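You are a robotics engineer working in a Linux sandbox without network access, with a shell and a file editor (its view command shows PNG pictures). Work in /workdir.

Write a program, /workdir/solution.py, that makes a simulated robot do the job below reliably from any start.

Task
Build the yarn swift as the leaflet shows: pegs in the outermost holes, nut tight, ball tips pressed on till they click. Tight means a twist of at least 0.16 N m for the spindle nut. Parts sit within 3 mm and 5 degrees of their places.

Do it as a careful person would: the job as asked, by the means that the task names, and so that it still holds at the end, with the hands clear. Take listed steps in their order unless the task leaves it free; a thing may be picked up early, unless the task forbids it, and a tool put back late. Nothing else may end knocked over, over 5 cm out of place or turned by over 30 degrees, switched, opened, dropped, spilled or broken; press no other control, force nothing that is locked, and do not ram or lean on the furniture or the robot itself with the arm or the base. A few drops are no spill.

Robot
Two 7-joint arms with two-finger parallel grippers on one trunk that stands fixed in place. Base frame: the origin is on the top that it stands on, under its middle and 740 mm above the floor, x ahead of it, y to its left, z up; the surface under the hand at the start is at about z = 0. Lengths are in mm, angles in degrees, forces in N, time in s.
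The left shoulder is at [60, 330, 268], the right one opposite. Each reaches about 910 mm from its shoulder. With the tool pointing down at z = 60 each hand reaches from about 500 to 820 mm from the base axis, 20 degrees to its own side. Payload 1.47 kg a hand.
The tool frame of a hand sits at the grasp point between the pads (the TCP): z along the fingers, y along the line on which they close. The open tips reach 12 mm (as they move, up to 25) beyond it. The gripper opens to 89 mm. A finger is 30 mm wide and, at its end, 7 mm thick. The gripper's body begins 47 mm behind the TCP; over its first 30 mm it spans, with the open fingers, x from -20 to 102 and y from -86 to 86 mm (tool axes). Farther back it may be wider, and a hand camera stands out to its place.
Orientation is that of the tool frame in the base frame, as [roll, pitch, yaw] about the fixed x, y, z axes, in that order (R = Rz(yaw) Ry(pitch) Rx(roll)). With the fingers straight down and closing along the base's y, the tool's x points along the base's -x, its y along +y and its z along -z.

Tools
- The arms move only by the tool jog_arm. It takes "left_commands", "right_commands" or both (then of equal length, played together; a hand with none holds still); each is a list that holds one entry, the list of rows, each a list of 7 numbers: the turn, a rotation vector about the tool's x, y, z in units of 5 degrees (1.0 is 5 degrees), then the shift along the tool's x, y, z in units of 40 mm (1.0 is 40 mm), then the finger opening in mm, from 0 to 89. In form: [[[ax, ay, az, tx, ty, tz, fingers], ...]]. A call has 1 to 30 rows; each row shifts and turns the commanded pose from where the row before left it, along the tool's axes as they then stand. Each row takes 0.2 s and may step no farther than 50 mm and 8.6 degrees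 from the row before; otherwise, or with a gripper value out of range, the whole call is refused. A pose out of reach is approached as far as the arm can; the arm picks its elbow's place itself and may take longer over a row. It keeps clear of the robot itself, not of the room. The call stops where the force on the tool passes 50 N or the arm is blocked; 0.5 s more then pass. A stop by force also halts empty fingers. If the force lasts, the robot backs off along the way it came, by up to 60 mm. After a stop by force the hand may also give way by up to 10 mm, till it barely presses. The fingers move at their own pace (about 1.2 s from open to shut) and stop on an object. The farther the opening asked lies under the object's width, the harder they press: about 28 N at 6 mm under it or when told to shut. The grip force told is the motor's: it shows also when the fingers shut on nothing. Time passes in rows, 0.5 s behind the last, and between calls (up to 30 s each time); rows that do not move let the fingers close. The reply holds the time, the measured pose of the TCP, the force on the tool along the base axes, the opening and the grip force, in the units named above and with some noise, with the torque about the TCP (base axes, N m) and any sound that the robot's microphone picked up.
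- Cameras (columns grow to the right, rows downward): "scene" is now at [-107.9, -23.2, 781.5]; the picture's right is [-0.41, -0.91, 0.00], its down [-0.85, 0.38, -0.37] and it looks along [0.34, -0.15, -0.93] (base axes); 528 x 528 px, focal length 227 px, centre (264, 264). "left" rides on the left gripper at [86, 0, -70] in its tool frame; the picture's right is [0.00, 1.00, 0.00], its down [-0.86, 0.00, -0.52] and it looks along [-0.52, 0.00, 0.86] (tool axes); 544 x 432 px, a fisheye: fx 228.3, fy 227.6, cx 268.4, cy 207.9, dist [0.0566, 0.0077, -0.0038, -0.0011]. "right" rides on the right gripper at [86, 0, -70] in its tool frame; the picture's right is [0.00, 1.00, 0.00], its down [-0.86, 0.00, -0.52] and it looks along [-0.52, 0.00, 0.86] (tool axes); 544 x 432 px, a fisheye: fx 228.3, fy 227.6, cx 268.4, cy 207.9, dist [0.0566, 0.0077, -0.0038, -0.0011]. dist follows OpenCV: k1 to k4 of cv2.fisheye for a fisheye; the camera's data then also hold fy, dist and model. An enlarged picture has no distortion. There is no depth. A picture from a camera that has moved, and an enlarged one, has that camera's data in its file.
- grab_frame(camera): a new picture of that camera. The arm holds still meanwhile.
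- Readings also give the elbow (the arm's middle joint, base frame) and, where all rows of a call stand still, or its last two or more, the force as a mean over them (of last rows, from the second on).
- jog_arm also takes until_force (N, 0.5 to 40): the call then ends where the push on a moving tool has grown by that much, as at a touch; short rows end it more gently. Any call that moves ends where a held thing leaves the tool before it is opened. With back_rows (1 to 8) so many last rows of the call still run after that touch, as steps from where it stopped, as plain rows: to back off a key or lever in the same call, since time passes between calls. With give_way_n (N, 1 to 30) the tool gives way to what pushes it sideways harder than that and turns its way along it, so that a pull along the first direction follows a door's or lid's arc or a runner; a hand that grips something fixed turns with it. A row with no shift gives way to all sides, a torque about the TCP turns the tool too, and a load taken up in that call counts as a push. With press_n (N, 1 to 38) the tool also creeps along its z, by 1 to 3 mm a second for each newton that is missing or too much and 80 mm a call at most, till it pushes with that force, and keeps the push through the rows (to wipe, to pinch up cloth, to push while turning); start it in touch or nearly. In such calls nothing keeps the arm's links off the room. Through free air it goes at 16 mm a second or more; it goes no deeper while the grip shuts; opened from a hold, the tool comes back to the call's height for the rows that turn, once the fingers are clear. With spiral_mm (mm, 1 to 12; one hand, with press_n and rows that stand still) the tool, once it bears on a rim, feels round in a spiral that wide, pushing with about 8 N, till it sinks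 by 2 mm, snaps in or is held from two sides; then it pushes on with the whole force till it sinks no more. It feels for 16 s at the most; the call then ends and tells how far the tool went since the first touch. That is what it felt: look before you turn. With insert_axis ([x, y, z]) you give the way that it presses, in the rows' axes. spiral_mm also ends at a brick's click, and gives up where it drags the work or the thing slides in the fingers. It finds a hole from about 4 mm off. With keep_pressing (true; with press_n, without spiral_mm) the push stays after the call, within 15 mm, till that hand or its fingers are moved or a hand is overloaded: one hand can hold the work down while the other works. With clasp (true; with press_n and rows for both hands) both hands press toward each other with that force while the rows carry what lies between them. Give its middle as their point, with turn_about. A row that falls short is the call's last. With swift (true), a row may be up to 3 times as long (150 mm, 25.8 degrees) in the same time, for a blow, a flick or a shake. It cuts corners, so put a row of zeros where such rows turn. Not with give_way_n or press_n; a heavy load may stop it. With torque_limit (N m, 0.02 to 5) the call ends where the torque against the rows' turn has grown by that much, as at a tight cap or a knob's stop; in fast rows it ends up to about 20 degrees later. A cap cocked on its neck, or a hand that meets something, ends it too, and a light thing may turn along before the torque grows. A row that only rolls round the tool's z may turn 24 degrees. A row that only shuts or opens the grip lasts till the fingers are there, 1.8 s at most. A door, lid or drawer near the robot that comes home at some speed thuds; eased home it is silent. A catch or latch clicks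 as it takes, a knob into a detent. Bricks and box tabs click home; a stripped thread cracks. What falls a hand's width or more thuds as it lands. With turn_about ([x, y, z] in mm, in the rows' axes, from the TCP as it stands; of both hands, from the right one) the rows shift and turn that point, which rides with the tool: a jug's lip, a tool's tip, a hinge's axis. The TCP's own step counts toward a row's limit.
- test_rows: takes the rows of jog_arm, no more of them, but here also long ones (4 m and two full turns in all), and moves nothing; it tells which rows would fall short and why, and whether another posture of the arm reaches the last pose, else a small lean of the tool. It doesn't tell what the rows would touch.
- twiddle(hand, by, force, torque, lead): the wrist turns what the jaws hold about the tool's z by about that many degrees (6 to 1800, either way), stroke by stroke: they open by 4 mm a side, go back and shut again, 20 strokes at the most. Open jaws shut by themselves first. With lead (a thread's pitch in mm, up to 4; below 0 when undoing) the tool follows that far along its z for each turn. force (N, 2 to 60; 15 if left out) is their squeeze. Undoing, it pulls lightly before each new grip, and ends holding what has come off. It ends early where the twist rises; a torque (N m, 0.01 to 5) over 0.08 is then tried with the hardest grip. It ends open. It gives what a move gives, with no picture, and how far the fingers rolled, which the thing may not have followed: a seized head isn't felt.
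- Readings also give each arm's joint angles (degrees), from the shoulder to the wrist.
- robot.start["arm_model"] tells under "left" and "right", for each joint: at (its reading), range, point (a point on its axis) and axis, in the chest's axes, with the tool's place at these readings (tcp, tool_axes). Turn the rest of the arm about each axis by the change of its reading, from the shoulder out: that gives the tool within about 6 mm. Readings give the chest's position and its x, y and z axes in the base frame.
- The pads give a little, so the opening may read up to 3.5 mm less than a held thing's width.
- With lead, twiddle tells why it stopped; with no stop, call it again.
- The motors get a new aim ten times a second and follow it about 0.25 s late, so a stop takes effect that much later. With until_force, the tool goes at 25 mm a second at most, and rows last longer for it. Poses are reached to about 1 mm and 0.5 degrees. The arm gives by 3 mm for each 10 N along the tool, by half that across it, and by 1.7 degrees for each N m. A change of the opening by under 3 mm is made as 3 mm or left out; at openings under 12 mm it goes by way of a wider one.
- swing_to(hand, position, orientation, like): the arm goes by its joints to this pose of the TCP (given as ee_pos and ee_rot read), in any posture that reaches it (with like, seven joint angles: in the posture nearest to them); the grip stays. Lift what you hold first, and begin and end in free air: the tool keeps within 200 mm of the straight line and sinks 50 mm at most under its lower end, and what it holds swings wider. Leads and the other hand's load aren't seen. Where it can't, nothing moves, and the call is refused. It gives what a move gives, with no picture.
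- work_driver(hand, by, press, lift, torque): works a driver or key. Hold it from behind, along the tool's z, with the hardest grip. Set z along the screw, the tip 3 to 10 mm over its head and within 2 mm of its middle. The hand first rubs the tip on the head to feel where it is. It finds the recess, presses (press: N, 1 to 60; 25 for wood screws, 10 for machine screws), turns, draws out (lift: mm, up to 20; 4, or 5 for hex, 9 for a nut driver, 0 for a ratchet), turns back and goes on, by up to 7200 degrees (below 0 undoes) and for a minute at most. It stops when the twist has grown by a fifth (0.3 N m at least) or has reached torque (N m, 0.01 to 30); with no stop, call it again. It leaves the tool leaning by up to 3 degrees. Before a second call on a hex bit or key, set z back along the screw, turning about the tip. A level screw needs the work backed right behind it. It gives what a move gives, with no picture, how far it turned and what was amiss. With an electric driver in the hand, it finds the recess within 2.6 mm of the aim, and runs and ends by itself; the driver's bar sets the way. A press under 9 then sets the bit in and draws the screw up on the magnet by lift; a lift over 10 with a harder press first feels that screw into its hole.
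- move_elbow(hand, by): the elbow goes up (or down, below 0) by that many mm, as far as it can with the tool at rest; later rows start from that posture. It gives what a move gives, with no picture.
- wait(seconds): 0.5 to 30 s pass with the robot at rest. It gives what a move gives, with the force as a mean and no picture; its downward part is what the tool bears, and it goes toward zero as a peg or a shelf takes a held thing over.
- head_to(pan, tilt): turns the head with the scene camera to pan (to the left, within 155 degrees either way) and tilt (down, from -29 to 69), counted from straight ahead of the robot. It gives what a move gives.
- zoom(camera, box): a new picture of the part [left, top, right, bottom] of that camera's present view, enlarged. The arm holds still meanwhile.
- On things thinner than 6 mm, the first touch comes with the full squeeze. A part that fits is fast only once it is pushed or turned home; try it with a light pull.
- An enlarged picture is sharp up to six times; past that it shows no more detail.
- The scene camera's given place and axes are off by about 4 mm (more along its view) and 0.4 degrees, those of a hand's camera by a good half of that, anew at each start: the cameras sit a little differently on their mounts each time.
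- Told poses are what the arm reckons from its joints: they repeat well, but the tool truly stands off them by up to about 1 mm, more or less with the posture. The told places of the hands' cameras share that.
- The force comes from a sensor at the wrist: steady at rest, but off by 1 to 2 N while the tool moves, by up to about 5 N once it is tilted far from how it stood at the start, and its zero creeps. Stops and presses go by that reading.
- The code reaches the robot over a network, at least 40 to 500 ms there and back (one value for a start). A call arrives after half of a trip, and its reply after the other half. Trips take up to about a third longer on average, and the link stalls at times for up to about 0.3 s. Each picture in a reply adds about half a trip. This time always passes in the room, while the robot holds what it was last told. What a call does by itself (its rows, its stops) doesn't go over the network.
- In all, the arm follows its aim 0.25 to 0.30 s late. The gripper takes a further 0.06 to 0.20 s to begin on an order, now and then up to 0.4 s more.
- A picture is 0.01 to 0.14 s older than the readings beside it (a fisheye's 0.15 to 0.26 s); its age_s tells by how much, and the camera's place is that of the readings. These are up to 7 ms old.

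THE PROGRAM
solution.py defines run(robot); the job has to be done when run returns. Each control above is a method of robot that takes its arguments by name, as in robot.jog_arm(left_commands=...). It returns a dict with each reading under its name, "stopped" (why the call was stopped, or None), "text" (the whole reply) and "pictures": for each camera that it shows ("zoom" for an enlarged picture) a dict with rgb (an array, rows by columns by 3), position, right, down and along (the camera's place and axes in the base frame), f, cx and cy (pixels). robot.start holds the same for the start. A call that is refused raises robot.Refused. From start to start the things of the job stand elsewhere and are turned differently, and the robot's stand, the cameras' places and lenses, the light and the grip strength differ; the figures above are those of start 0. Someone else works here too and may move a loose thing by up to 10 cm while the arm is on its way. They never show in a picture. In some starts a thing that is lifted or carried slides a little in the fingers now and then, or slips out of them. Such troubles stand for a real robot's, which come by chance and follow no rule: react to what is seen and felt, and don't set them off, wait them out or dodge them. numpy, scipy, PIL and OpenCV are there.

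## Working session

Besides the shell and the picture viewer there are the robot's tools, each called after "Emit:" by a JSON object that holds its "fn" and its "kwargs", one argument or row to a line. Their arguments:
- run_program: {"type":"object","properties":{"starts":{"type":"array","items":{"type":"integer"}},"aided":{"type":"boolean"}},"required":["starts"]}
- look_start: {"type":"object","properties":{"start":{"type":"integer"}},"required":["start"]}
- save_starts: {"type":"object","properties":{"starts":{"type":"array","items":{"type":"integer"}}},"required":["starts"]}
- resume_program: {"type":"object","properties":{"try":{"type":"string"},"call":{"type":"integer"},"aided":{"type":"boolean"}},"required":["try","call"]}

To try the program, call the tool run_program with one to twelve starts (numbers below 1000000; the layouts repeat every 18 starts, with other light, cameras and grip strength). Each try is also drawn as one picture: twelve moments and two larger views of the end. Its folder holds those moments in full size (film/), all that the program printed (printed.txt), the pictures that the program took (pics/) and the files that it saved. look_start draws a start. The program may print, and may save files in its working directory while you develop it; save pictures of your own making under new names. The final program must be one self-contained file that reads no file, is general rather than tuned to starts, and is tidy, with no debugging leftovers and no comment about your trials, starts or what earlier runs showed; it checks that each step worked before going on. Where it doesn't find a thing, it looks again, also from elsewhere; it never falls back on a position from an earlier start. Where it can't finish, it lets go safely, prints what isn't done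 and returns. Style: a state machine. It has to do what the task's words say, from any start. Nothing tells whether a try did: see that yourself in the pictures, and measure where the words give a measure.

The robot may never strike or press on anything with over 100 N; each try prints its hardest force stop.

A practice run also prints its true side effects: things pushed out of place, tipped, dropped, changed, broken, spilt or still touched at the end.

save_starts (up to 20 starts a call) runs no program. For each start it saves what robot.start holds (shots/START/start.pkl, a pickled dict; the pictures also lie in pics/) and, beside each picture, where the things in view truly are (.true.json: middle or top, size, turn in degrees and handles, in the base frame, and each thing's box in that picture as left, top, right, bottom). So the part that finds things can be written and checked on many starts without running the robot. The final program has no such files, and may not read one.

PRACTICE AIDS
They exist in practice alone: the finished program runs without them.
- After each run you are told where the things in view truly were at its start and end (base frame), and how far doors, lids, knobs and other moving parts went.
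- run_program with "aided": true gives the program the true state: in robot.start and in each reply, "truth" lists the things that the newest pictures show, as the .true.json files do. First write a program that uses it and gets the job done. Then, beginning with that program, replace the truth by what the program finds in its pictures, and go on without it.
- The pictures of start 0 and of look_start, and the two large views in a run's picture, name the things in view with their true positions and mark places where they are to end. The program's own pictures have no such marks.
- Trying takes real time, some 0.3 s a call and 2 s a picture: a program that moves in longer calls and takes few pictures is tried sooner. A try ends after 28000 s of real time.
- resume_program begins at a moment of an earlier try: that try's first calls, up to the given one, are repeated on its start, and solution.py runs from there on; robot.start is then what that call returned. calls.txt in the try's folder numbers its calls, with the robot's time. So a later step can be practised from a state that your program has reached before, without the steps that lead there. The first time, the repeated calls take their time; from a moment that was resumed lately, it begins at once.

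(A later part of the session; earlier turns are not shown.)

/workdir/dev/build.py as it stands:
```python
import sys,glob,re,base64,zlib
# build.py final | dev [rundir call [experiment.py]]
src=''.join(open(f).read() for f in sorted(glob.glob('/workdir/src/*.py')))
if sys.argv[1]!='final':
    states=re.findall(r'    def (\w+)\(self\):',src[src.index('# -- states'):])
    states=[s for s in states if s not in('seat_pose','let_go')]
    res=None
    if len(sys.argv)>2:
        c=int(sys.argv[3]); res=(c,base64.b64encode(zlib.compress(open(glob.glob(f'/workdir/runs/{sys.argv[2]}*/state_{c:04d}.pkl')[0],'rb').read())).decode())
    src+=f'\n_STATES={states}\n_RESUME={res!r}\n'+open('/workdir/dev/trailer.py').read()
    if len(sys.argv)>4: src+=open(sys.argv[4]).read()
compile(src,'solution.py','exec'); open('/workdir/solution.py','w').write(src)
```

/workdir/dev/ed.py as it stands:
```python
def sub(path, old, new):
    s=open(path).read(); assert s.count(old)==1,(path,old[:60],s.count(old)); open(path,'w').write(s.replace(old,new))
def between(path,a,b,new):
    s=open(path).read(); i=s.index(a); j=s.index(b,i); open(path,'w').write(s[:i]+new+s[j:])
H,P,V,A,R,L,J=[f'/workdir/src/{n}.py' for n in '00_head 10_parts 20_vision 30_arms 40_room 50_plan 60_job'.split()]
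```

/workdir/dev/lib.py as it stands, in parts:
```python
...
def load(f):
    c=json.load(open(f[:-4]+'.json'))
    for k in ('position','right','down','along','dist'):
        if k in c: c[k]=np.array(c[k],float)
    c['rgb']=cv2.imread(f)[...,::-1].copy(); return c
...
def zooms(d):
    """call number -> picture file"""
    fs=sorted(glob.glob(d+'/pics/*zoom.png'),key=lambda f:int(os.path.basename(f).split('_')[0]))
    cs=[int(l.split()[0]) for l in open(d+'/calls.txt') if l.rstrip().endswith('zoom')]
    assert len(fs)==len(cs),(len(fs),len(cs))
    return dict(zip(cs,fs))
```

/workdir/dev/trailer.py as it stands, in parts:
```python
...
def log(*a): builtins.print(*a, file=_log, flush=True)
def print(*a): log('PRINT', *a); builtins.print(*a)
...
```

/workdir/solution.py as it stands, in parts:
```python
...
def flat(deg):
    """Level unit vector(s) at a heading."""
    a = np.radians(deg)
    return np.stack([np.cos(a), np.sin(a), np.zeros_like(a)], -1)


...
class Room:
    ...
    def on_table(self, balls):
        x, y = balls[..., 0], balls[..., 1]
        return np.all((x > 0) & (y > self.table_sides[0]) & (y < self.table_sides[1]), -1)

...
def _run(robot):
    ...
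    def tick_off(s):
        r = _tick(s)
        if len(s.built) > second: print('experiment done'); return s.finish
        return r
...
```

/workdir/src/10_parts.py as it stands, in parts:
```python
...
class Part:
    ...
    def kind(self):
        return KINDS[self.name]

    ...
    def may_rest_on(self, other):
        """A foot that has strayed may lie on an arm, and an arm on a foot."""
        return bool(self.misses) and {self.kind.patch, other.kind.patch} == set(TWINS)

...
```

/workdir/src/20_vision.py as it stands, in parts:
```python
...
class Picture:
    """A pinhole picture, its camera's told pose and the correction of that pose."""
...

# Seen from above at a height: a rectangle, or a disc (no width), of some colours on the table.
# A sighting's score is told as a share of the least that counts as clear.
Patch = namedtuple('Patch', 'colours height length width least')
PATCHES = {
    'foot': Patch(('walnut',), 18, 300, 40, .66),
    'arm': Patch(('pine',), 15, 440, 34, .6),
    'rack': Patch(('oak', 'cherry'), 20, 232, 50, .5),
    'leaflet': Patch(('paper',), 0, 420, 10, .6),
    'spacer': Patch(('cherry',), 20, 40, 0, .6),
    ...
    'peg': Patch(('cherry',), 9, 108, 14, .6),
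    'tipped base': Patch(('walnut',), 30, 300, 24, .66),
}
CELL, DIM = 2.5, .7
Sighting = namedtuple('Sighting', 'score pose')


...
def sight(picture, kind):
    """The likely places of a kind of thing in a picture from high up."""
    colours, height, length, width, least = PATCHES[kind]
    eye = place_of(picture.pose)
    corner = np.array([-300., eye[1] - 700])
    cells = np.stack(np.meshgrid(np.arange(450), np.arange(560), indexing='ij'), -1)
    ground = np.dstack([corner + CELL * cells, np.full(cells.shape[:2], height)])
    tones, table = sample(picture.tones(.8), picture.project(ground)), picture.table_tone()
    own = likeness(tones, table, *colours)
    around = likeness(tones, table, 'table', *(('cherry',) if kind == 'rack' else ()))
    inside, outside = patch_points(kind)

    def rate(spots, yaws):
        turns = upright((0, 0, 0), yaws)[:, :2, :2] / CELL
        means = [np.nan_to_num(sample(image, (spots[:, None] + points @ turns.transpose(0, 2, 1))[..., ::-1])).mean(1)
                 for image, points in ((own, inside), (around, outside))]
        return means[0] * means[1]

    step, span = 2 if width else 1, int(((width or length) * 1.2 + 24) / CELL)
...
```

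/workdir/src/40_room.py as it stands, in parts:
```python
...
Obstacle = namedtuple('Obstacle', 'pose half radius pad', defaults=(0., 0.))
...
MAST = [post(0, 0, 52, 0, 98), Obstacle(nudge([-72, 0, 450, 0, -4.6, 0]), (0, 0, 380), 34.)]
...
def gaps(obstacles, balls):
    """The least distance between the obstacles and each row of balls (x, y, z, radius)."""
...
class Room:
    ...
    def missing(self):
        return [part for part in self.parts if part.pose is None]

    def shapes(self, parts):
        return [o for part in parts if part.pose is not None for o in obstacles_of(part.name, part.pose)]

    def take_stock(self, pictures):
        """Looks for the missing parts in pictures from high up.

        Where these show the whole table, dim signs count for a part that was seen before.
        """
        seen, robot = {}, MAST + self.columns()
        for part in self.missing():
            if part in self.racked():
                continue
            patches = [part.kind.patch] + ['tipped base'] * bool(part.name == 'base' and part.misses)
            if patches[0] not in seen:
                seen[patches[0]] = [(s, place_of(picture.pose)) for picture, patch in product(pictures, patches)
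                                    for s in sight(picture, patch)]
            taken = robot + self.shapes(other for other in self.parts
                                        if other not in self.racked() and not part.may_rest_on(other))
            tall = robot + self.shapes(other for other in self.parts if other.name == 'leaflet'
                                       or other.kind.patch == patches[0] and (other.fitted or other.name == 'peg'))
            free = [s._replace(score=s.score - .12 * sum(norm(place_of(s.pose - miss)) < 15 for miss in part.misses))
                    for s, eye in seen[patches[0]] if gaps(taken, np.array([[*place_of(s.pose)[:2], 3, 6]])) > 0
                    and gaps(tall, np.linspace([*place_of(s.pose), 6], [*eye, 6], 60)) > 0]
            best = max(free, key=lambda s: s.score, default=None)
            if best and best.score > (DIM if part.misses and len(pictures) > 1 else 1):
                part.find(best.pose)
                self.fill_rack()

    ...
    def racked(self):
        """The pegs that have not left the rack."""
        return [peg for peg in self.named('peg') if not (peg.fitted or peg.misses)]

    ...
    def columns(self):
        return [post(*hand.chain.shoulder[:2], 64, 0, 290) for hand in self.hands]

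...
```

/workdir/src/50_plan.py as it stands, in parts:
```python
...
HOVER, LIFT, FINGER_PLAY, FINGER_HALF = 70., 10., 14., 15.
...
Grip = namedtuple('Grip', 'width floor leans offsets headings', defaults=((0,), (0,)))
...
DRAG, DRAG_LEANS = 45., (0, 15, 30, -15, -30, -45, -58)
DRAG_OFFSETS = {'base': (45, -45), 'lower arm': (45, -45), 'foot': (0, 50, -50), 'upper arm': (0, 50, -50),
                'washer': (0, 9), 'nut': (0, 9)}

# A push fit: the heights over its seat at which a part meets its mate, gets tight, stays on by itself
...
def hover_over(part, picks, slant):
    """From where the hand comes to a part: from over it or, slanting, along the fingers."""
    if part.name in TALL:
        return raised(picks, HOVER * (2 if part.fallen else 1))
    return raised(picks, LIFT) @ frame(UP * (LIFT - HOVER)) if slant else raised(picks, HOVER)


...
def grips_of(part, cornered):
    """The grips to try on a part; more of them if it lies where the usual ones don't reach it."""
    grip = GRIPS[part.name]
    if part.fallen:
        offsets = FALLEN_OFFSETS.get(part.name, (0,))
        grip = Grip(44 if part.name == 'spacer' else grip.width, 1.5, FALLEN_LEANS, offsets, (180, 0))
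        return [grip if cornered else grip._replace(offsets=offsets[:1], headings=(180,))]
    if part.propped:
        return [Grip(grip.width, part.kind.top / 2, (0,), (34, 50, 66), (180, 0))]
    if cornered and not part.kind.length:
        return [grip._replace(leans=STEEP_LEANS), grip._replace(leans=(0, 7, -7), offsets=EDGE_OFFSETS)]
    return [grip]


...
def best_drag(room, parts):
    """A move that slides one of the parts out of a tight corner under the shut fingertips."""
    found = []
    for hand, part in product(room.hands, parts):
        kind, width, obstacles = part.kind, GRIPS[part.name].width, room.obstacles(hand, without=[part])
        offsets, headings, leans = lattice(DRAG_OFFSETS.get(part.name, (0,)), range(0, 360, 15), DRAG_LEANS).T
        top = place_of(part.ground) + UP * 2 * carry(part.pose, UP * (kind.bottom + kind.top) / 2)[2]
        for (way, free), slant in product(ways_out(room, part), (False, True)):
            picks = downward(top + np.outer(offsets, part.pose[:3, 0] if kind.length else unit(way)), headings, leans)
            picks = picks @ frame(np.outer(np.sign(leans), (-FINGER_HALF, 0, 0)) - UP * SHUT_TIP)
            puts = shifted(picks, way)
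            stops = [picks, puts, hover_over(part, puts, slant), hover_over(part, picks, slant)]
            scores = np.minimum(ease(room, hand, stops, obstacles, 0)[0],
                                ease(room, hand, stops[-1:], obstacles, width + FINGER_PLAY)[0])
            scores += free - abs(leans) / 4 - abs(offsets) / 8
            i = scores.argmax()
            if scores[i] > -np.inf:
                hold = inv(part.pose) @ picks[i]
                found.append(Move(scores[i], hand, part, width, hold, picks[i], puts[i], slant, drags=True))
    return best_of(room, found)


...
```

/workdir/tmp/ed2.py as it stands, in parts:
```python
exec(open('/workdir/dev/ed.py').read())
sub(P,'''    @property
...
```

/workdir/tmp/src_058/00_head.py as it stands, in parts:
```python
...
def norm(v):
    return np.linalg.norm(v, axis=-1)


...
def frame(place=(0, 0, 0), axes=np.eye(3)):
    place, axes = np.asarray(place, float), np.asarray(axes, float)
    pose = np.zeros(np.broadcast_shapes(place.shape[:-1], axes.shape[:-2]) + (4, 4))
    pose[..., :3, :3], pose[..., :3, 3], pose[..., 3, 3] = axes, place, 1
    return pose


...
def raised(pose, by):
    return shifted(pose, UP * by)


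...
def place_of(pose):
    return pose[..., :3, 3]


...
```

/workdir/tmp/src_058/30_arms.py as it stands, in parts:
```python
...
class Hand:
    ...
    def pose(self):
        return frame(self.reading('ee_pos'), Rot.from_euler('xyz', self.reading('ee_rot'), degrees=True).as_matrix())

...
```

View /workdir/tmp/a.png

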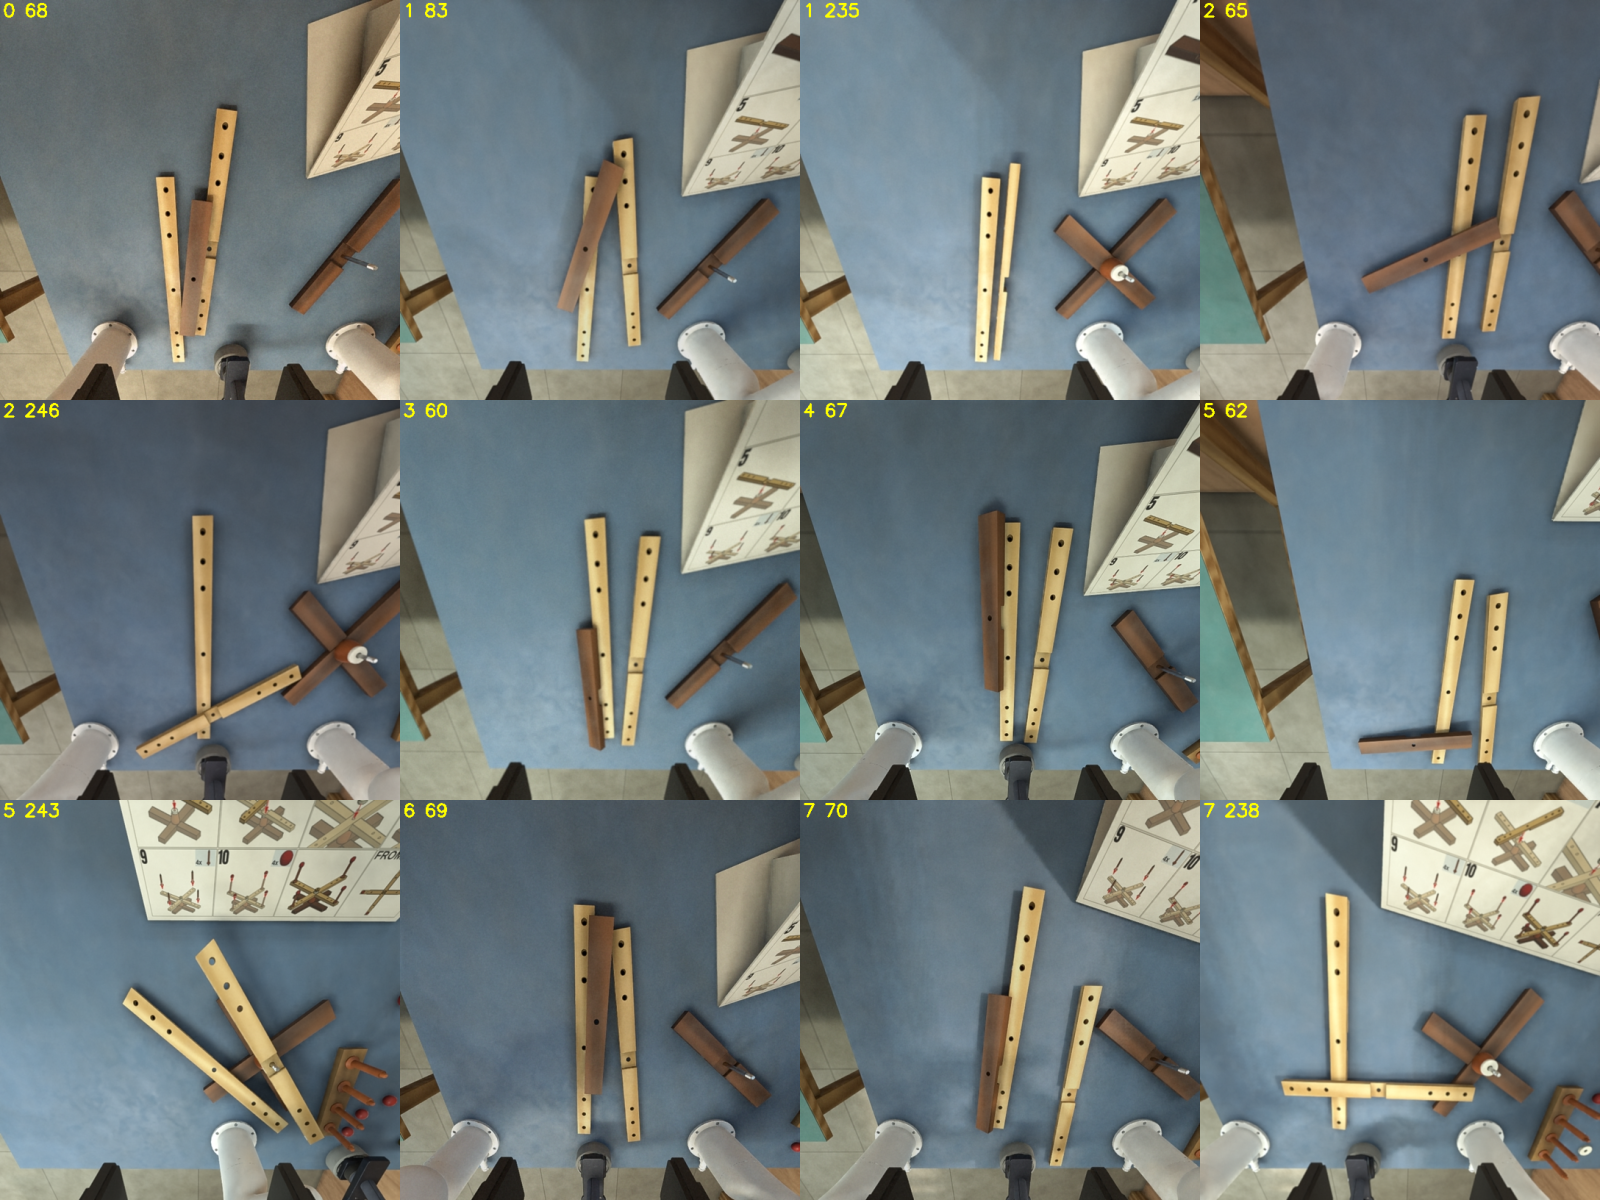

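```bash
cd /workdir && cat tmp/det2.py; echo ------; cat tmp/det3.py; for s in 1 2 5 7; do echo == $s; grep -v "^  [0-9]" runs/061_start$s/log.txt | awk '/EXP/{f=1} f' | awk '/fit_propped/{last=$0; n++; next} {if(n){print last, "(" n ")"; n=0}; print}' | grep "EXP\|propped\|TROUBLE\|STATE \(drag\|set_down\|tick_off\|survey\)" | head -24 | cut -c1-170; done
```

```text
exec(open('dev/lib.py').read())
cv2.setNumThreads(1)
N=dict(foot=2,arm=2,rack=1,leaflet=1,spacer=1,washer=2,nut=1,ball=4)
new=likeness
def old(tones, table, *colours):
    miss = np.min([np.sum(((tones-table - COLOURS[c][0]) / COLOURS[c][1]) ** 2, -1) for c in colours], 0)
    return np.nan_to_num(1 / (1 + (miss / 5) ** 3)).astype(np.float32)
F=json.load(open('runs/057_start155/pics/005_zoom.json'))['f']
def surveys():
    out={}
    for d in sorted(glob.glob('runs/0*_start*')):
        fs=[]
        for f in sorted(glob.glob(d+'/pics/0[012]?_zoom.json')):
            c=json.load(open(f))
            if abs(c['position'][2]-500)<6 and abs(c['position'][0]-396)<6 and c['cy']>400: fs.append(f[:-5]+'.png')
        if len(fs)>=3: out[int(d.split('start')[1])]=fs[:3]
    return out
def scores(ps,kinds):
    r={}; robot=MAST+[post(60,y,64,0,290) for y in (330,-330)]
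    for k in kinds:
        n=N[k]
        al=sorted([s for p in ps for s in sight(p,k) if gaps(robot,np.linspace([*place_of(s.pose),6],[*place_of(p.pose),6],60))>0],key=lambda f:-f.score); keep=[]
        for f in al:
            if all(np.any(abs(carry(inv(g.pose),place_of(f.pose))[:2])>.7*np.array([PATCHES[k].length,max(PATCHES[k].width or PATCHES[k].length,30)])) for g in keep): keep.append(f)
        r[k]=[(f.score,place_of(f.pose)[:2],float(yaw_of(f.pose))) for f in keep[:n+2]]
    return r
if __name__=='__main__':
    S=surveys(); w=int(sys.argv[1]); out={}
    for st in sorted(S)[w::2]:
        ps=[Picture(load(f)) for f in S[st]]; t=time.time(); out[st]={'G':[float(np.exp(p.table_tone()[2])) for p in ps]}
        out[st]['new']=out[st]['old']=scores(ps,N)
        print(st,'%.1f'%(time.time()-t),flush=True)
        pickle.dump(out,open(f'tmp/det2_{w}.pkl','wb'))
------
import pickle,numpy as np
N=dict(foot=2,arm=2,rack=1,leaflet=1,spacer=1,washer=2,nut=1,ball=4)
D={**pickle.load(open('tmp/det2_0.pkl','rb')),**pickle.load(open('tmp/det2_1.pkl','rb'))}
print(len(D),'brightest',sorted([(round(max(d['G'])),s) for s,d in D.items()])[::-1][:8],'darkest',sorted([(round(min(d['G'])),s) for s,d in D.items()])[:5])
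for k,n in N.items():
    for v in ('old','new'):
        lo=sorted((round(d[v][k][n-1][0],2) if len(d[v][k])>=n else 0,s) for s,d in D.items())
        hi=sorted((round(d[v][k][n][0],2) if len(d[v][k])>n else 0,s) for s,d in D.items())[::-1]
        print(k,v,'weakest',lo[:5],'false',hi[:4])
    print('    moved',[(s,) for s,d in D.items() if any(min([np.linalg.norm(a[1]-b[1]) for b in d['old'][k][:n]],default=99)>12 for a in d['new'][k][:n])])
== 1
EXP laid foot on upper arm False [314.2 647.6  18. ] -21.060798327003518
STATE survey call 83 built 1 
  fit 71 fit_propped sup 0.75 n 307 at [313.5 647.1  18.3] d [-0.  0. -0.] [ 0.1 -0.   0. ] (46)
STATE set_down call 118 built 1 foot
STATE tick_off call 155 built 1 foot
STATE tick_off call 186 built 2 spacer
STATE tick_off call 213 built 3 washer
EXP laid lower arm on upper arm True [238.7 621.5  18. ] -4.663493197722947
STATE survey call 235 built 4 
TROUBLE the lower arm was not found
STATE survey call 250 built 4 
TROUBLE the lower arm was not found
STATE survey call 262 built 4 
TROUBLE the lower arm was not found
STATE survey call 278 built 4 
TROUBLE the lower arm was not found
STATE survey call 293 built 4 
TROUBLE the lower arm was not found
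STATE survey call 305 built 4 
TROUBLE the lower arm was not found
STATE survey call 321 built 4 
TROUBLE the lower arm was not found
STATE survey call 336 built 4 
TROUBLE the lower arm was not found
== 2
EXP laid foot on lower arm False [290.5 105.   18. ] 114.86750891797065
  fit 63 fit_propped sup 0.80 n 227 at [291.1 104.7  12.6] d [-0.2  0.1 -0.1] [0.3 0.  0. ] (46)
STATE set_down call 92 built 1 foot
TROUBLE the right hand was stopped: stopped in row 9 (right hand): the held thing left the tool; the commanded pose is now the measured one
STATE tick_off call 160 built 1 foot
STATE tick_off call 185 built 2 spacer
STATE tick_off call 215 built 3 washer
EXP laid lower arm on upper arm False [155.3   7.4  18. ] 118.67972835781183
  fit 163 fit_propped sup 0.61 n 470 at [156.4   6.7  17.3] d [ 0.  0. -0.] [-0.1 -0.1 -0. ] (46)
TROUBLE the right arm was stopped: stopped (right hand): the held thing left the tool; the commanded pose is now the measured one
  fit 215 fit_propped sup 0.50 n 439 at [240.6 -22.4  15.5] d [-0. -0. -0.] [-0.1 -0.  -0. ] (46)
STATE set_down call 304 built 4 lower arm
STATE tick_off call 343 built 4 lower arm
== 5
EXP laid foot on lower arm False [ 67.1 734.8  18. ] 98.19757246945228
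STATE survey call 62 built 1 
  fit 63 fit_propped sup 0.80 n 320 at [ 66.3 732.4  13.4] d [ 0.  0. -0.] [ 0.1 -0.   0. ] (46)
STATE set_down call 100 built 1 foot
STATE tick_off call 140 built 1 foot
STATE tick_off call 166 built 2 spacer
STATE tick_off call 190 built 3 washer
STATE tick_off call 221 built 4 lower arm
EXP laid upper arm on foot False [265.7 395.7  22. ] 50.824120694668686
  fit 165 fit_propped sup 0.58 n 394 at [266.4 394.   20.3] d [ 0.1  0.  -0. ] [ 0.  0. -0.] (46)
TROUBLE the left arm was stopped: stopped (left hand): the held thing left the tool; the commanded pose is now the measured one
STATE tick_off call 305 built 5 upper arm
== 7
EXP laid foot on lower arm True [250.7  66.4  18. ] -7.512136924306087
STATE survey call 70 built 1 
  fit 63 fit_propped sup 0.80 n 326 at [249.5  65.3  11.4] d [-0.1 -0.  -0. ] [-0. -0. -0.] (46)
STATE set_down call 113 built 1 foot
STATE tick_off call 150 built 1 foot
STATE tick_off call 179 built 2 spacer
STATE tick_off call 213 built 3 washer
EXP laid lower arm on upper arm False [217.4 -55.2  18. ] -91.85419228206862
  fit 155 fit_propped sup 0.55 n 466 at [217.7 -54.5  20.5] d [ 7.1  0.  -0. ] [ 0.1 -0.1  0. ] (46)
STATE set_down call 267 built 4 lower arm
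STATE tick_off call 306 built 4 lower arm
```

```bash
cd /workdir && for s in 2 5; do grep -B14 "TROUBLE the .* arm was stopped" runs/061_start$s/log.txt | cut -c1-190; echo; done
cat > tmp/w5.py <<'E'
exec(open('/workdir/dev/lib.py').read())
DIM=.4
T={0:(250,108),3:(200,656),4:(369,67),6:(358,-8),1:(314,647),2:(291,105),5:(66,733),7:(250,70)}
base=likeness
def variant(k):
    def lk(tones,table,*c):
        if c==('table',) and k>=1: return base(tones,table,'table','pine')
        r=base(tones,table,*c)
        if c==('walnut',) and k==2: r=r*(r>base(tones,table,'pine'))
        return r
    return lk
for s,t in T.items():
    d=f'/workdir/runs/061_start{s}'; Z=zooms(d); L=open(d+'/log.txt').read().split('\n')
    i=next(i for i,l in enumerate(L) if l.startswith('EXP'))
    c=int(next(x for x in L[i:] if x.startswith('STATE search')).split()[3]); k=min(z for z in Z if z>c)
    p=Picture(load(Z[k]))
    for v in (0,1,2):
        likeness=variant(v)
        print(s,v,[('*' if norm(place_of(x.pose)[:2]-t)<25 else '')+'%.2f'%x.score for x in sight(p,'foot')][:7],[(place_of(x.pose)[:2]-t).round() for x in sight(p,'foot') if norm(place_of(x.pose)[:2]-t)<25])
E
python3 tmp/w5.py
```

```text
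  shows 0.51
  fit 169 fitted sup 0.78 n 227 at [156.    7.5  19.5] d [ 1.1 -0.2  2.2] [-0.  -0.  -0.1]
  shows 1.00
STATE pick call 264 built 4 lower arm
  265 513s jog_a r 1  [171.9 -26.4 117.9] [177.1  -4.5 118.1] F [-0.2  0.8  0.2] T [-8 -4  0] w 48.4 0.0
  266 516s jog_a r 12 {'until_force': 8} [170.9 -26.1  57.2] [177.1  -4.5 118.1] F [-0.2  0.7 -0.1] T [-7 -5  0] w 48.4 0.0
  267 517s jog_a r 1  [171.1 -26.1  59.4] [177.1  -4.5 118.1] F [-0.2  0.6  0. ] T [-7 -4  0] w 48.4 0.0
  268 518s jog_a r 2  [171.3 -25.7  51.6] [177.1  -4.5 118.1] F [0.3 0.5 0.2] T [-6  3  1] w 48.4 0.0
  269 520s jog_a r 2  [171.5 -25.6  48.3] [177.1  -4.5 118.1] F [0.3 0.5 0.1] T [-5  3  1] w 48.4 0.1
  270 522s jog_a r 2  [171.4 -25.7  48.3] [177.1  -4.5 118.2] F [-0.1 -0.2  1.3] T [-2  0  4] w 34.0 25.9
  271 523s jog_a r 4  [171.4 -25.9  58.8] [177.1  -4.4 118.1] F [-0.1  0.5 -1.8] T [-10  -6   0] w 34.0 25.9
  272 526s jog_a r 10  [171.3 -25.9 117.7] [177.1  -4.4 118.1] F [-0.3  0.5 -1.7] T [-11  -8   1] w 34.0 25.5
STATE bring call 272 built 4 lower arm
  273 528s swing r   [222.9 -54.4  99.4] [179.4  -0.6  31.2] F [-0.1  0.5  0.5] T [-3 -4  1] w 0.0 17.1 stopped (right hand): the held thing left the tool; the commanded pose is now the meas
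TROUBLE the right arm was stopped: stopped (right hand): the held thing left the tool; the commanded pose is now the measured one

  shows 1.00
STATE pick call 257 built 5 upper arm
  258 527s jog_a l 1  [291.  425.4 120.6] [177.6   4.8  51.5] F [-0.1  0.   0.7] T [ 1 -3  0] w 47.5 0.1
  259 530s jog_a l 12 {'until_force': 8} [291.2 426.3  60.6] [177.6   4.9  51.4] F [-0.1 -0.2  0.9] T [ 4 -3  0] w 47.5 0.1
  260 532s jog_a l 1  [291.3 426.1  62.9] [177.6   4.8  51.4] F [ 0.  -0.1  0.7] T [ 3 -1  0] w 47.5 0.1
  261 533s jog_a l 2  [291.  425.9  54.8] [177.6   4.9  51.5] F [ 0.3 -0.2  1. ] T [4 4 0] w 47.5 0.1
  262 534s jog_a l 3  [290.5 425.9  51.2] [177.6   4.9  51.4] F [0.  0.  0.8] T [2 0 0] w 47.5 0.2
  263 536s jog_a l 2  [290.6 426.   51.3] [177.6   4.9  51.4] F [0.1 0.4 0.8] T [ 3  3 -2] w 34.6 27.0
  264 538s jog_a l 4  [290.6 426.   60.5] [177.6   4.7  51.4] F [ 0.  -0.1 -0.9] T [ 8 -5  0] w 34.6 28.5
  265 541s jog_a l 11  [290.1 426.1 120.5] [177.7   5.   51.5] F [-0.3 -0.1 -1.2] T [ 8 -9  0] w 34.6 28.5
STATE bring call 265 built 5 upper arm
  266 544s swing l   [441.1 426.2 195.4] [177.7   5.1  51.4] F [ 0.1 -0.2 -1.2] T [ 9 -2 -1] w 34.6 28.0
  267 546s swing l   [324.1 545.5 200.2] [179.9  -0.1   0.2] F [ 0.1 -0.2 -0.8] T [ 5 -6  0] w 34.6 27.8
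  268 548s swing l   [259.7 493.  113.9] [179.7   0.2   0.3] F [-0.5 -0.9 -1.2] T [ 8 -3  0] w 0.0 17.5 heard: thud stopped (left hand): the held thing left the tool; the commanded pose is n
TROUBLE the left arm was stopped: stopped (left hand): the held thing left the tool; the commanded pose is now the measured one

0 0 ['1.13', '0.77', '0.66', '0.54', '0.54', '0.50'] []
0 1 ['*1.29', '1.13', '0.92', '0.87', '0.63', '0.62', '0.60'] [array([18., -4.])]
0 2 ['*1.26', '1.13', '0.63', '0.67', '0.60', '0.59', '0.46'] [array([-0., -2.])]
3 0 ['1.45', '0.98', '*0.71', '0.69', '0.63', '0.53', '0.48'] [array([-6., -8.])]
3 1 ['1.45', '*1.16', '1.08', '0.76', '0.80', '0.56', '0.51'] [array([-6., -9.])]
3 2 ['1.45', '*1.14', '0.50', '0.45', '0.44', '0.42', '0.42'] [array([-6., -8.])]
4 0 ['1.44', '0.80', '*0.81', '0.60', '0.50', '0.43', '0.44'] [array([-2.,  7.])]
4 1 ['1.44', '*1.23', '0.88', '0.66', '0.63', '0.56', '0.53'] [array([-2.,  6.])]
4 2 ['1.44', '*1.23', '0.43', '0.49', '0.40', '0.44'] [array([-2.,  6.])]
6 0 ['1.45', '0.82', '0.71', '*0.65', '0.60', '0.60'] [array([2., 3.])]
6 1 ['1.45', '*1.39', '0.91', '0.88', '0.69', '0.54', '0.51'] [array([10.,  1.])]
6 2 ['1.45', '*1.37', '0.65', '0.53', '0.45', '0.44'] [array([10.,  1.])]
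1 0 ['1.48', '*0.87', '0.89', '0.64', '0.62', '0.51'] [array([-12.,   5.])]
1 1 ['1.48', '*1.33', '0.97', '0.81', '0.67'] [array([15., -8.])]
1 2 ['1.48', '*1.31', '0.62', '0.50', '0.41'] [array([-0., -2.])]
2 0 ['*1.13', '0.77', '0.71', '0.62', '0.56', '0.58', '0.47'] [array([-3., -2.])]
2 1 ['*1.45', '0.88', '0.85', '0.75', '0.69', '0.65', '0.63'] [array([-1., -5.])]
2 2 ['*1.45', '0.75', '0.65', '0.63', '0.60', '0.57', '0.64'] [array([-1., -5.])]
5 0 ['*0.99', '0.86', '0.84', '0.51', '0.49', '0.49', '0.46'] [array([-7., -7.])]
5 1 ['*1.10', '1.00', '0.97', '0.75', '0.61', '0.56', '0.59'] [array([-7., -9.])]
5 2 ['*1.10', '0.70', '0.59', '0.56', '0.55', '0.49', '0.45'] [array([-7., -9.])]
7 0 ['1.34', '0.78', '*0.89', '0.56', '0.54', '0.51'] [array([2., 6.])]
7 1 ['1.34', '*1.40', '0.92', '0.64', '0.64', '0.65', '0.51'] [array([3., 5.])]
7 2 ['1.34', '*1.40', '0.51', '0.42', '0.44'] [array([3., 5.])]
```

```bash
cd /workdir && cat > tmp/ed3.py <<'E'
exec(open('/workdir/dev/ed.py').read())
sub(V,'''# Seen from above at a height: a rectangle, or a disc (no width), of some colours on the table.
# A sighting's score is told as a share of the least that counts as clear.
Patch = namedtuple('Patch', 'colours height length width least')
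PATCHES = {
    'foot': Patch(('walnut',), 18, 300, 40, .66),
    'arm': Patch(('pine',), 15, 440, 34, .6),
    'rack': Patch(('oak', 'cherry'), 20, 232, 50, .5),
''','''# Seen from above at a height: a rectangle, or a disc (no width), of some colours among others.
# A sighting's score is told as a share of the least that counts as clear.
Patch = namedtuple('Patch', 'colours height length width least among', defaults=(('table',),))
PATCHES = {
    'foot': Patch(('walnut',), 18, 300, 40, .66, ('table', 'pine')),
    'arm': Patch(('pine',), 15, 440, 34, .6),
    'rack': Patch(('oak', 'cherry'), 20, 232, 50, .5, ('table', 'cherry')),
''')
sub(V,'''    colours, height, length, width, least = PATCHES[kind]
''','''    colours, height, length, width, least, among = PATCHES[kind]
''')
sub(V,'''    own = likeness(tones, table, *colours)
    around = likeness(tones, table, 'table', *(('cherry',) if kind == 'rack' else ()))
''','''    own, around = likeness(tones, table, *colours), likeness(tones, table, *among)
    own[own < around] = 0
''')
sub(L,'''        return [Grip(grip.width, part.kind.top / 2, (0,), (34, 50, 66), (180, 0))]
''','''        return [Grip(grip.width, 4 + FINGER_PLAY * abs(part.pose[2, 1]), (0,), TOP_OFFSETS[part.name], (180, 0))]
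''')
sub(L,'''DRAG_OFFSETS = {'base': (45, -45), 'lower arm': (45, -45), 'foot': (0, 50, -50), 'upper arm': (0, 50, -50),
                'washer': (0, 9), 'nut': (0, 9)}
''','''# Places near a part's middle where its top is whole.
TOP_OFFSETS = {'base': (45, -45), 'lower arm': (36, -36), 'foot': (0, 50, -50), 'upper arm': (0, 50, -50),
               'washer': (0, 9), 'nut': (0, 9)}
''')
sub(L,'DRAG_OFFSETS.get','TOP_OFFSETS.get')
sub(L,'''if slant else raised(picks, HOVER)
''','''if slant or part.propped else raised(picks, HOVER)
''')
E
python3 tmp/ed3.py; python3 tmp/det3.py | grep -v "old\|moved"; cp tmp/det2_0.pkl tmp/det2_0.bak; cp tmp/det2_1.pkl tmp/det2_1.bak; (timeout 560 python3 tmp/det2.py 0 > /dev/null & timeout 560 python3 tmp/det2.py 1 >/dev/null; wait); python3 tmp/det3.py | grep -v "old\|moved"
```

```text
94 brightest [(173, 155), (171, 83), (168, 153), (154, 131), (152, 157), (151, 148), (150, 149), (150, 74)] darkest [(78, 80), (79, 67), (79, 68), (81, 76), (82, 112)]
foot new weakest [(1.25, 83), (1.3, 109), (1.3, 119), (1.32, 129), (1.33, 153)] false [(1.03, 132), (0.97, 130), (0.96, 117), (0.96, 98)]
arm new weakest [(1.38, 116), (1.42, 143), (1.46, 68), (1.48, 97), (1.48, 122)] false [(0.83, 118), (0.82, 71), (0.81, 137), (0.81, 100)]
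rack new weakest [(1.3, 112), (1.54, 110), (1.65, 83), (1.66, 119), (1.67, 126)] false [(1.69, 69), (1.69, 68), (1.66, 157), (1.66, 136)]
leaflet new weakest [(1.4, 110), (1.41, 130), (1.44, 148), (1.46, 72), (1.5, 150)] false [(1.01, 72), (1.0, 90), (0.89, 76), (0.83, 79)]
spacer new weakest [(1.46, 110), (1.46, 113), (1.47, 76), (1.48, 148), (1.49, 112)] false [(1.01, 150), (0.93, 79), (0.93, 74), (0.92, 92)]
washer new weakest [(1.32, 89), (1.32, 126), (1.32, 156), (1.33, 54), (1.33, 64)] false [(0.99, 83), (0.97, 114), (0.96, 152), (0.95, 113)]
nut new weakest [(1.62, 142), (1.64, 124), (1.66, 70), (1.66, 88), (1.67, 82)] false [(0.82, 145), (0.78, 138), (0.78, 84), (0.77, 125)]
ball new weakest [(1.83, 116), (1.91, 148), (1.95, 101), (1.97, 83), (2.02, 74)] false [(0, 157), (0, 156), (0, 155), (0, 154)]
103 brightest [(171, 155), (168, 83), (165, 153), (157, 158), (154, 131), (151, 148), (150, 149), (150, 74)] darkest [(77, 4), (78, 1), (78, 80), (79, 6), (79, 67)]
foot new weakest [(1.25, 83), (1.27, 153), (1.3, 109), (1.3, 119), (1.32, 129)] false [(1.38, 97), (1.37, 114), (1.36, 123), (1.36, 122)]
arm new weakest [(1.38, 116), (1.42, 143), (1.46, 68), (1.48, 97), (1.48, 122)] false [(0.83, 118), (0.81, 71), (0.8, 137), (0.8, 100)]
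rack new weakest [(1.3, 112), (1.36, 4), (1.54, 110), (1.61, 0), (1.65, 83)] false [(1.69, 69), (1.69, 68), (1.67, 95), (1.66, 136)]
leaflet new weakest [(1.39, 110), (1.41, 130), (1.43, 148), (1.46, 72), (1.49, 150)] false [(0.99, 72), (0.98, 90), (0.79, 79), (0.77, 158)]
spacer new weakest [(1.46, 110), (1.46, 113), (1.47, 76), (1.48, 148), (1.49, 112)] false [(1.01, 150), (0.93, 79), (0.93, 74), (0.93, 2)]
washer new weakest [(1.32, 0), (1.32, 89), (1.32, 126), (1.32, 156), (1.33, 1)] false [(0.99, 83), (0.97, 114), (0.96, 152), (0.95, 113)]
nut new weakest [(1.62, 142), (1.64, 124), (1.65, 160), (1.66, 70), (1.66, 88)] false [(0.8, 145), (0.78, 138), (0.78, 84), (0.77, 125)]
ball new weakest [(1.83, 116), (1.91, 148), (1.95, 4), (1.95, 101), (1.97, 83)] false [(0, 160), (0, 158), (0, 156), (0, 155)]
```

```bash
cd /workdir && python3 - <<'E'
import pickle,numpy as np
D={**pickle.load(open('tmp/det2_0.pkl','rb')),**pickle.load(open('tmp/det2_1.pkl','rb'))}
S=pickle.load(open('tmp/sides.pkl','rb')); L=pickle.load(open('tmp/layouts.pkl','rb'))
out=[]
for s,d in D.items():
    for sc,p,y in d['new']['foot']:
        if min(np.linalg.norm(p-q[:2,3]) for q in L[s%18]['foot'])>40:
            near=min((np.linalg.norm(p-q[:2,3]),k) for k,v in L[s%18].items() for q in v)
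            out.append((round(sc,2),s,p.round().tolist(),round(y),S[s%18],near[1],round(near[0])))
out.sort(reverse=True)
for o in out[:8]: print(o)
print()
for o in [o for o in out if o[4][0]<o[2][1]<o[4][1] and 0<o[2][0]<750][:10]: print(o)
E
```

```text
(1.38, 97, [272.0, -1034.0], -1, (np.float64(-1020.0), np.float64(390.0)), 'nut', 211)
(1.37, 114, [276.0, -1031.0], 0, (np.float64(-1010.0), np.float64(380.0)), 'washer', 243)
(1.36, 123, [265.0, -1029.0], -1, (np.float64(-1020.0), np.float64(380.0)), 'washer', 247)
(1.36, 122, [13.0, -632.0], 48, (np.float64(-430.0), np.float64(980.0)), 'washer', 478)
(1.36, 121, [-16.0, -700.0], 41, (np.float64(-460.0), np.float64(950.0)), 'nut', 473)
(1.36, 103, [8.0, -727.0], 39, (np.float64(-460.0), np.float64(950.0)), 'washer', 499)
(1.36, 85, [-33.0, -713.0], 44, (np.float64(-460.0), np.float64(950.0)), 'nut', 486)
(1.35, 122, [29.0, -662.0], 36, (np.float64(-430.0), np.float64(980.0)), 'washer', 498)

(1.23, 158, [260.0, -427.0], -2, (np.float64(-430.0), np.float64(980.0)), 'washer', 221)
(0.95, 132, [220.0, -574.0], 173, (np.float64(-1010.0), np.float64(380.0)), 'rack', 11)
(0.94, 6, [198.0, -574.0], 173, (np.float64(-1010.0), np.float64(380.0)), 'rack', 32)
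(0.86, 156, [131.0, -505.0], 166, (np.float64(-910.0), np.float64(480.0)), 'rack', 11)
```

```bash
cd /workdir && cat > tmp/ed4.py <<'E'
exec(open('/workdir/dev/ed.py').read())
sub(V,'''    'foot': Patch(('walnut',), 18, 300, 40, .66, ('table', 'pine')),
''','''    'foot': Patch(('walnut',), 18, 300, 40, .66),
''')
sub(V,'''    'tipped base': Patch(('walnut',), 30, 300, 24, .66),
}
''','''    'tipped base': Patch(('walnut',), 30, 300, 24, .66),
    'strayed foot': Patch(('walnut',), 18, 300, 40, .66, ('table', 'pine')),
}
STRAYED_PATCHES = {'base': ('foot', 'tipped base'), 'foot': ('strayed foot',)}
''')
between(R,'''        seen, robot = {}, MAST + self.columns()
''','''            best = max(free, key=lambda s: s.score, default=None)
''','''        seen, robot = {}, MAST + self.columns()
        beside = [Obstacle(frame((0, y + out, 0)), (2000, 1030, 100)) for y, out in zip(self.table_sides, (-1000, 1000))]
        for part in self.missing():
            if part in self.racked():
                continue
            patch = part.kind.patch
            patches = part.misses and STRAYED_PATCHES.get(part.name) or (patch,)
            if patches not in seen:
                seen[patches] = [(s, place_of(picture.pose)) for picture, kind in product(pictures, patches)
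                                 for s in sight(picture, kind)]
            taken = robot + beside * (patches != (patch,))
            taken += self.shapes(p for p in self.parts if p not in self.racked() and not part.may_rest_on(p))
            tall = robot + self.shapes(p for p in self.parts if p.name == 'leaflet'
                                       or p.kind.patch == patch and (p.fitted or p.name == 'peg'))
            free = [s._replace(score=s.score - .12 * sum(norm(place_of(s.pose - miss)) < 15 for miss in part.misses))
                    for s, eye in seen[patches] if gaps(taken, np.array([[*place_of(s.pose)[:2], 3, 6]])) > 0
                    and gaps(tall, np.linspace([*place_of(s.pose), 6], [*eye, 6], 60)) > 0]
''')
E
cat dev/ed.py; python3 tmp/ed4.py; sed -n '/def take_stock/,/def jumbled/p' src/40_room.py
```

```text
def sub(path, old, new):
    s=open(path).read(); assert s.count(old)==1,(path,old[:60],s.count(old)); open(path,'w').write(s.replace(old,new))
def between(path,a,b,new):
    s=open(path).read(); i=s.index(a); j=s.index(b,i); open(path,'w').write(s[:i]+new+s[j:])
H,P,V,A,R,L,J=[f'/workdir/src/{n}.py' for n in '00_head 10_parts 20_vision 30_arms 40_room 50_plan 60_job'.split()]
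    def take_stock(self, pictures):
        """Looks for the missing parts in pictures from high up.

        Where these show the whole table, dim signs count for a part that was seen before.
        """
        seen, robot = {}, MAST + self.columns()
        beside = [Obstacle(frame((0, y + out, 0)), (2000, 1030, 100)) for y, out in zip(self.table_sides, (-1000, 1000))]
        for part in self.missing():
            if part in self.racked():
                continue
            patch = part.kind.patch
            patches = part.misses and STRAYED_PATCHES.get(part.name) or (patch,)
            if patches not in seen:
                seen[patches] = [(s, place_of(picture.pose)) for picture, kind in product(pictures, patches)
                                 for s in sight(picture, kind)]
            taken = robot + beside * (patches != (patch,))
            taken += self.shapes(p for p in self.parts if p not in self.racked() and not part.may_rest_on(p))
            tall = robot + self.shapes(p for p in self.parts if p.name == 'leaflet'
                                       or p.kind.patch == patch and (p.fitted or p.name == 'peg'))
            free = [s._replace(score=s.score - .12 * sum(norm(place_of(s.pose - miss)) < 15 for miss in part.misses))
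                    for s, eye in seen[patches] if gaps(taken, np.array([[*place_of(s.pose)[:2], 3, 6]])) > 0
                    and gaps(tall, np.linspace([*place_of(s.pose), 6], [*eye, 6], 60)) > 0]
            best = max(free, key=lambda s: s.score, default=None)
            if best and best.score > (DIM if part.misses and len(pictures) > 1 else 1):
                part.find(best.pose)
                self.fill_rack()

    def jumbled(self):
```

```bash
cd /workdir && cat > tmp/ed5.py <<'E'
exec(open('/workdir/dev/ed.py').read())
between(R,'''        beside = [Obstacle(frame((0, y + out''','''            tall = robot +''','''        for part in self.missing():
            if part in self.racked():
                continue
            patch, strayed = part.kind.patch, part.misses and part.name in STRAYED_PATCHES
            patches = STRAYED_PATCHES[part.name] if strayed else (patch,)
            if patches not in seen:
                seen[patches] = [(s, place_of(picture.pose)) for picture, kind in product(pictures, patches)
                                 for s in sight(picture, kind)
                                 if not strayed or self.on_table(place_of(s.pose) + 30 * flat([90, -90]))]
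            taken = robot + self.shapes(p for p in self.parts if p not in self.racked() and not part.may_rest_on(p))
''')
E
python3 tmp/ed5.py; python3 tmp/mock.py 0.03 3 2>&1 | tail -5; sed -i 's/if len(s.built) > second: print/if len(s.built) > second or s.hands[0].readings["time_s"] > 900: print/' tmp/e_059.py; python3 dev/build.py dev && cat tmp/e_059.py >> solution.py && echo "TROUBLES = 5" >> solution.py && python3 -c "compile(open('solution.py').read(),'s','exec')"
```

```text
the washer is not in the fingers as it was taken
the hole is not where it was
the collar is not where it was
The yarn swift is built.
3 3 built 16 calls 719
```

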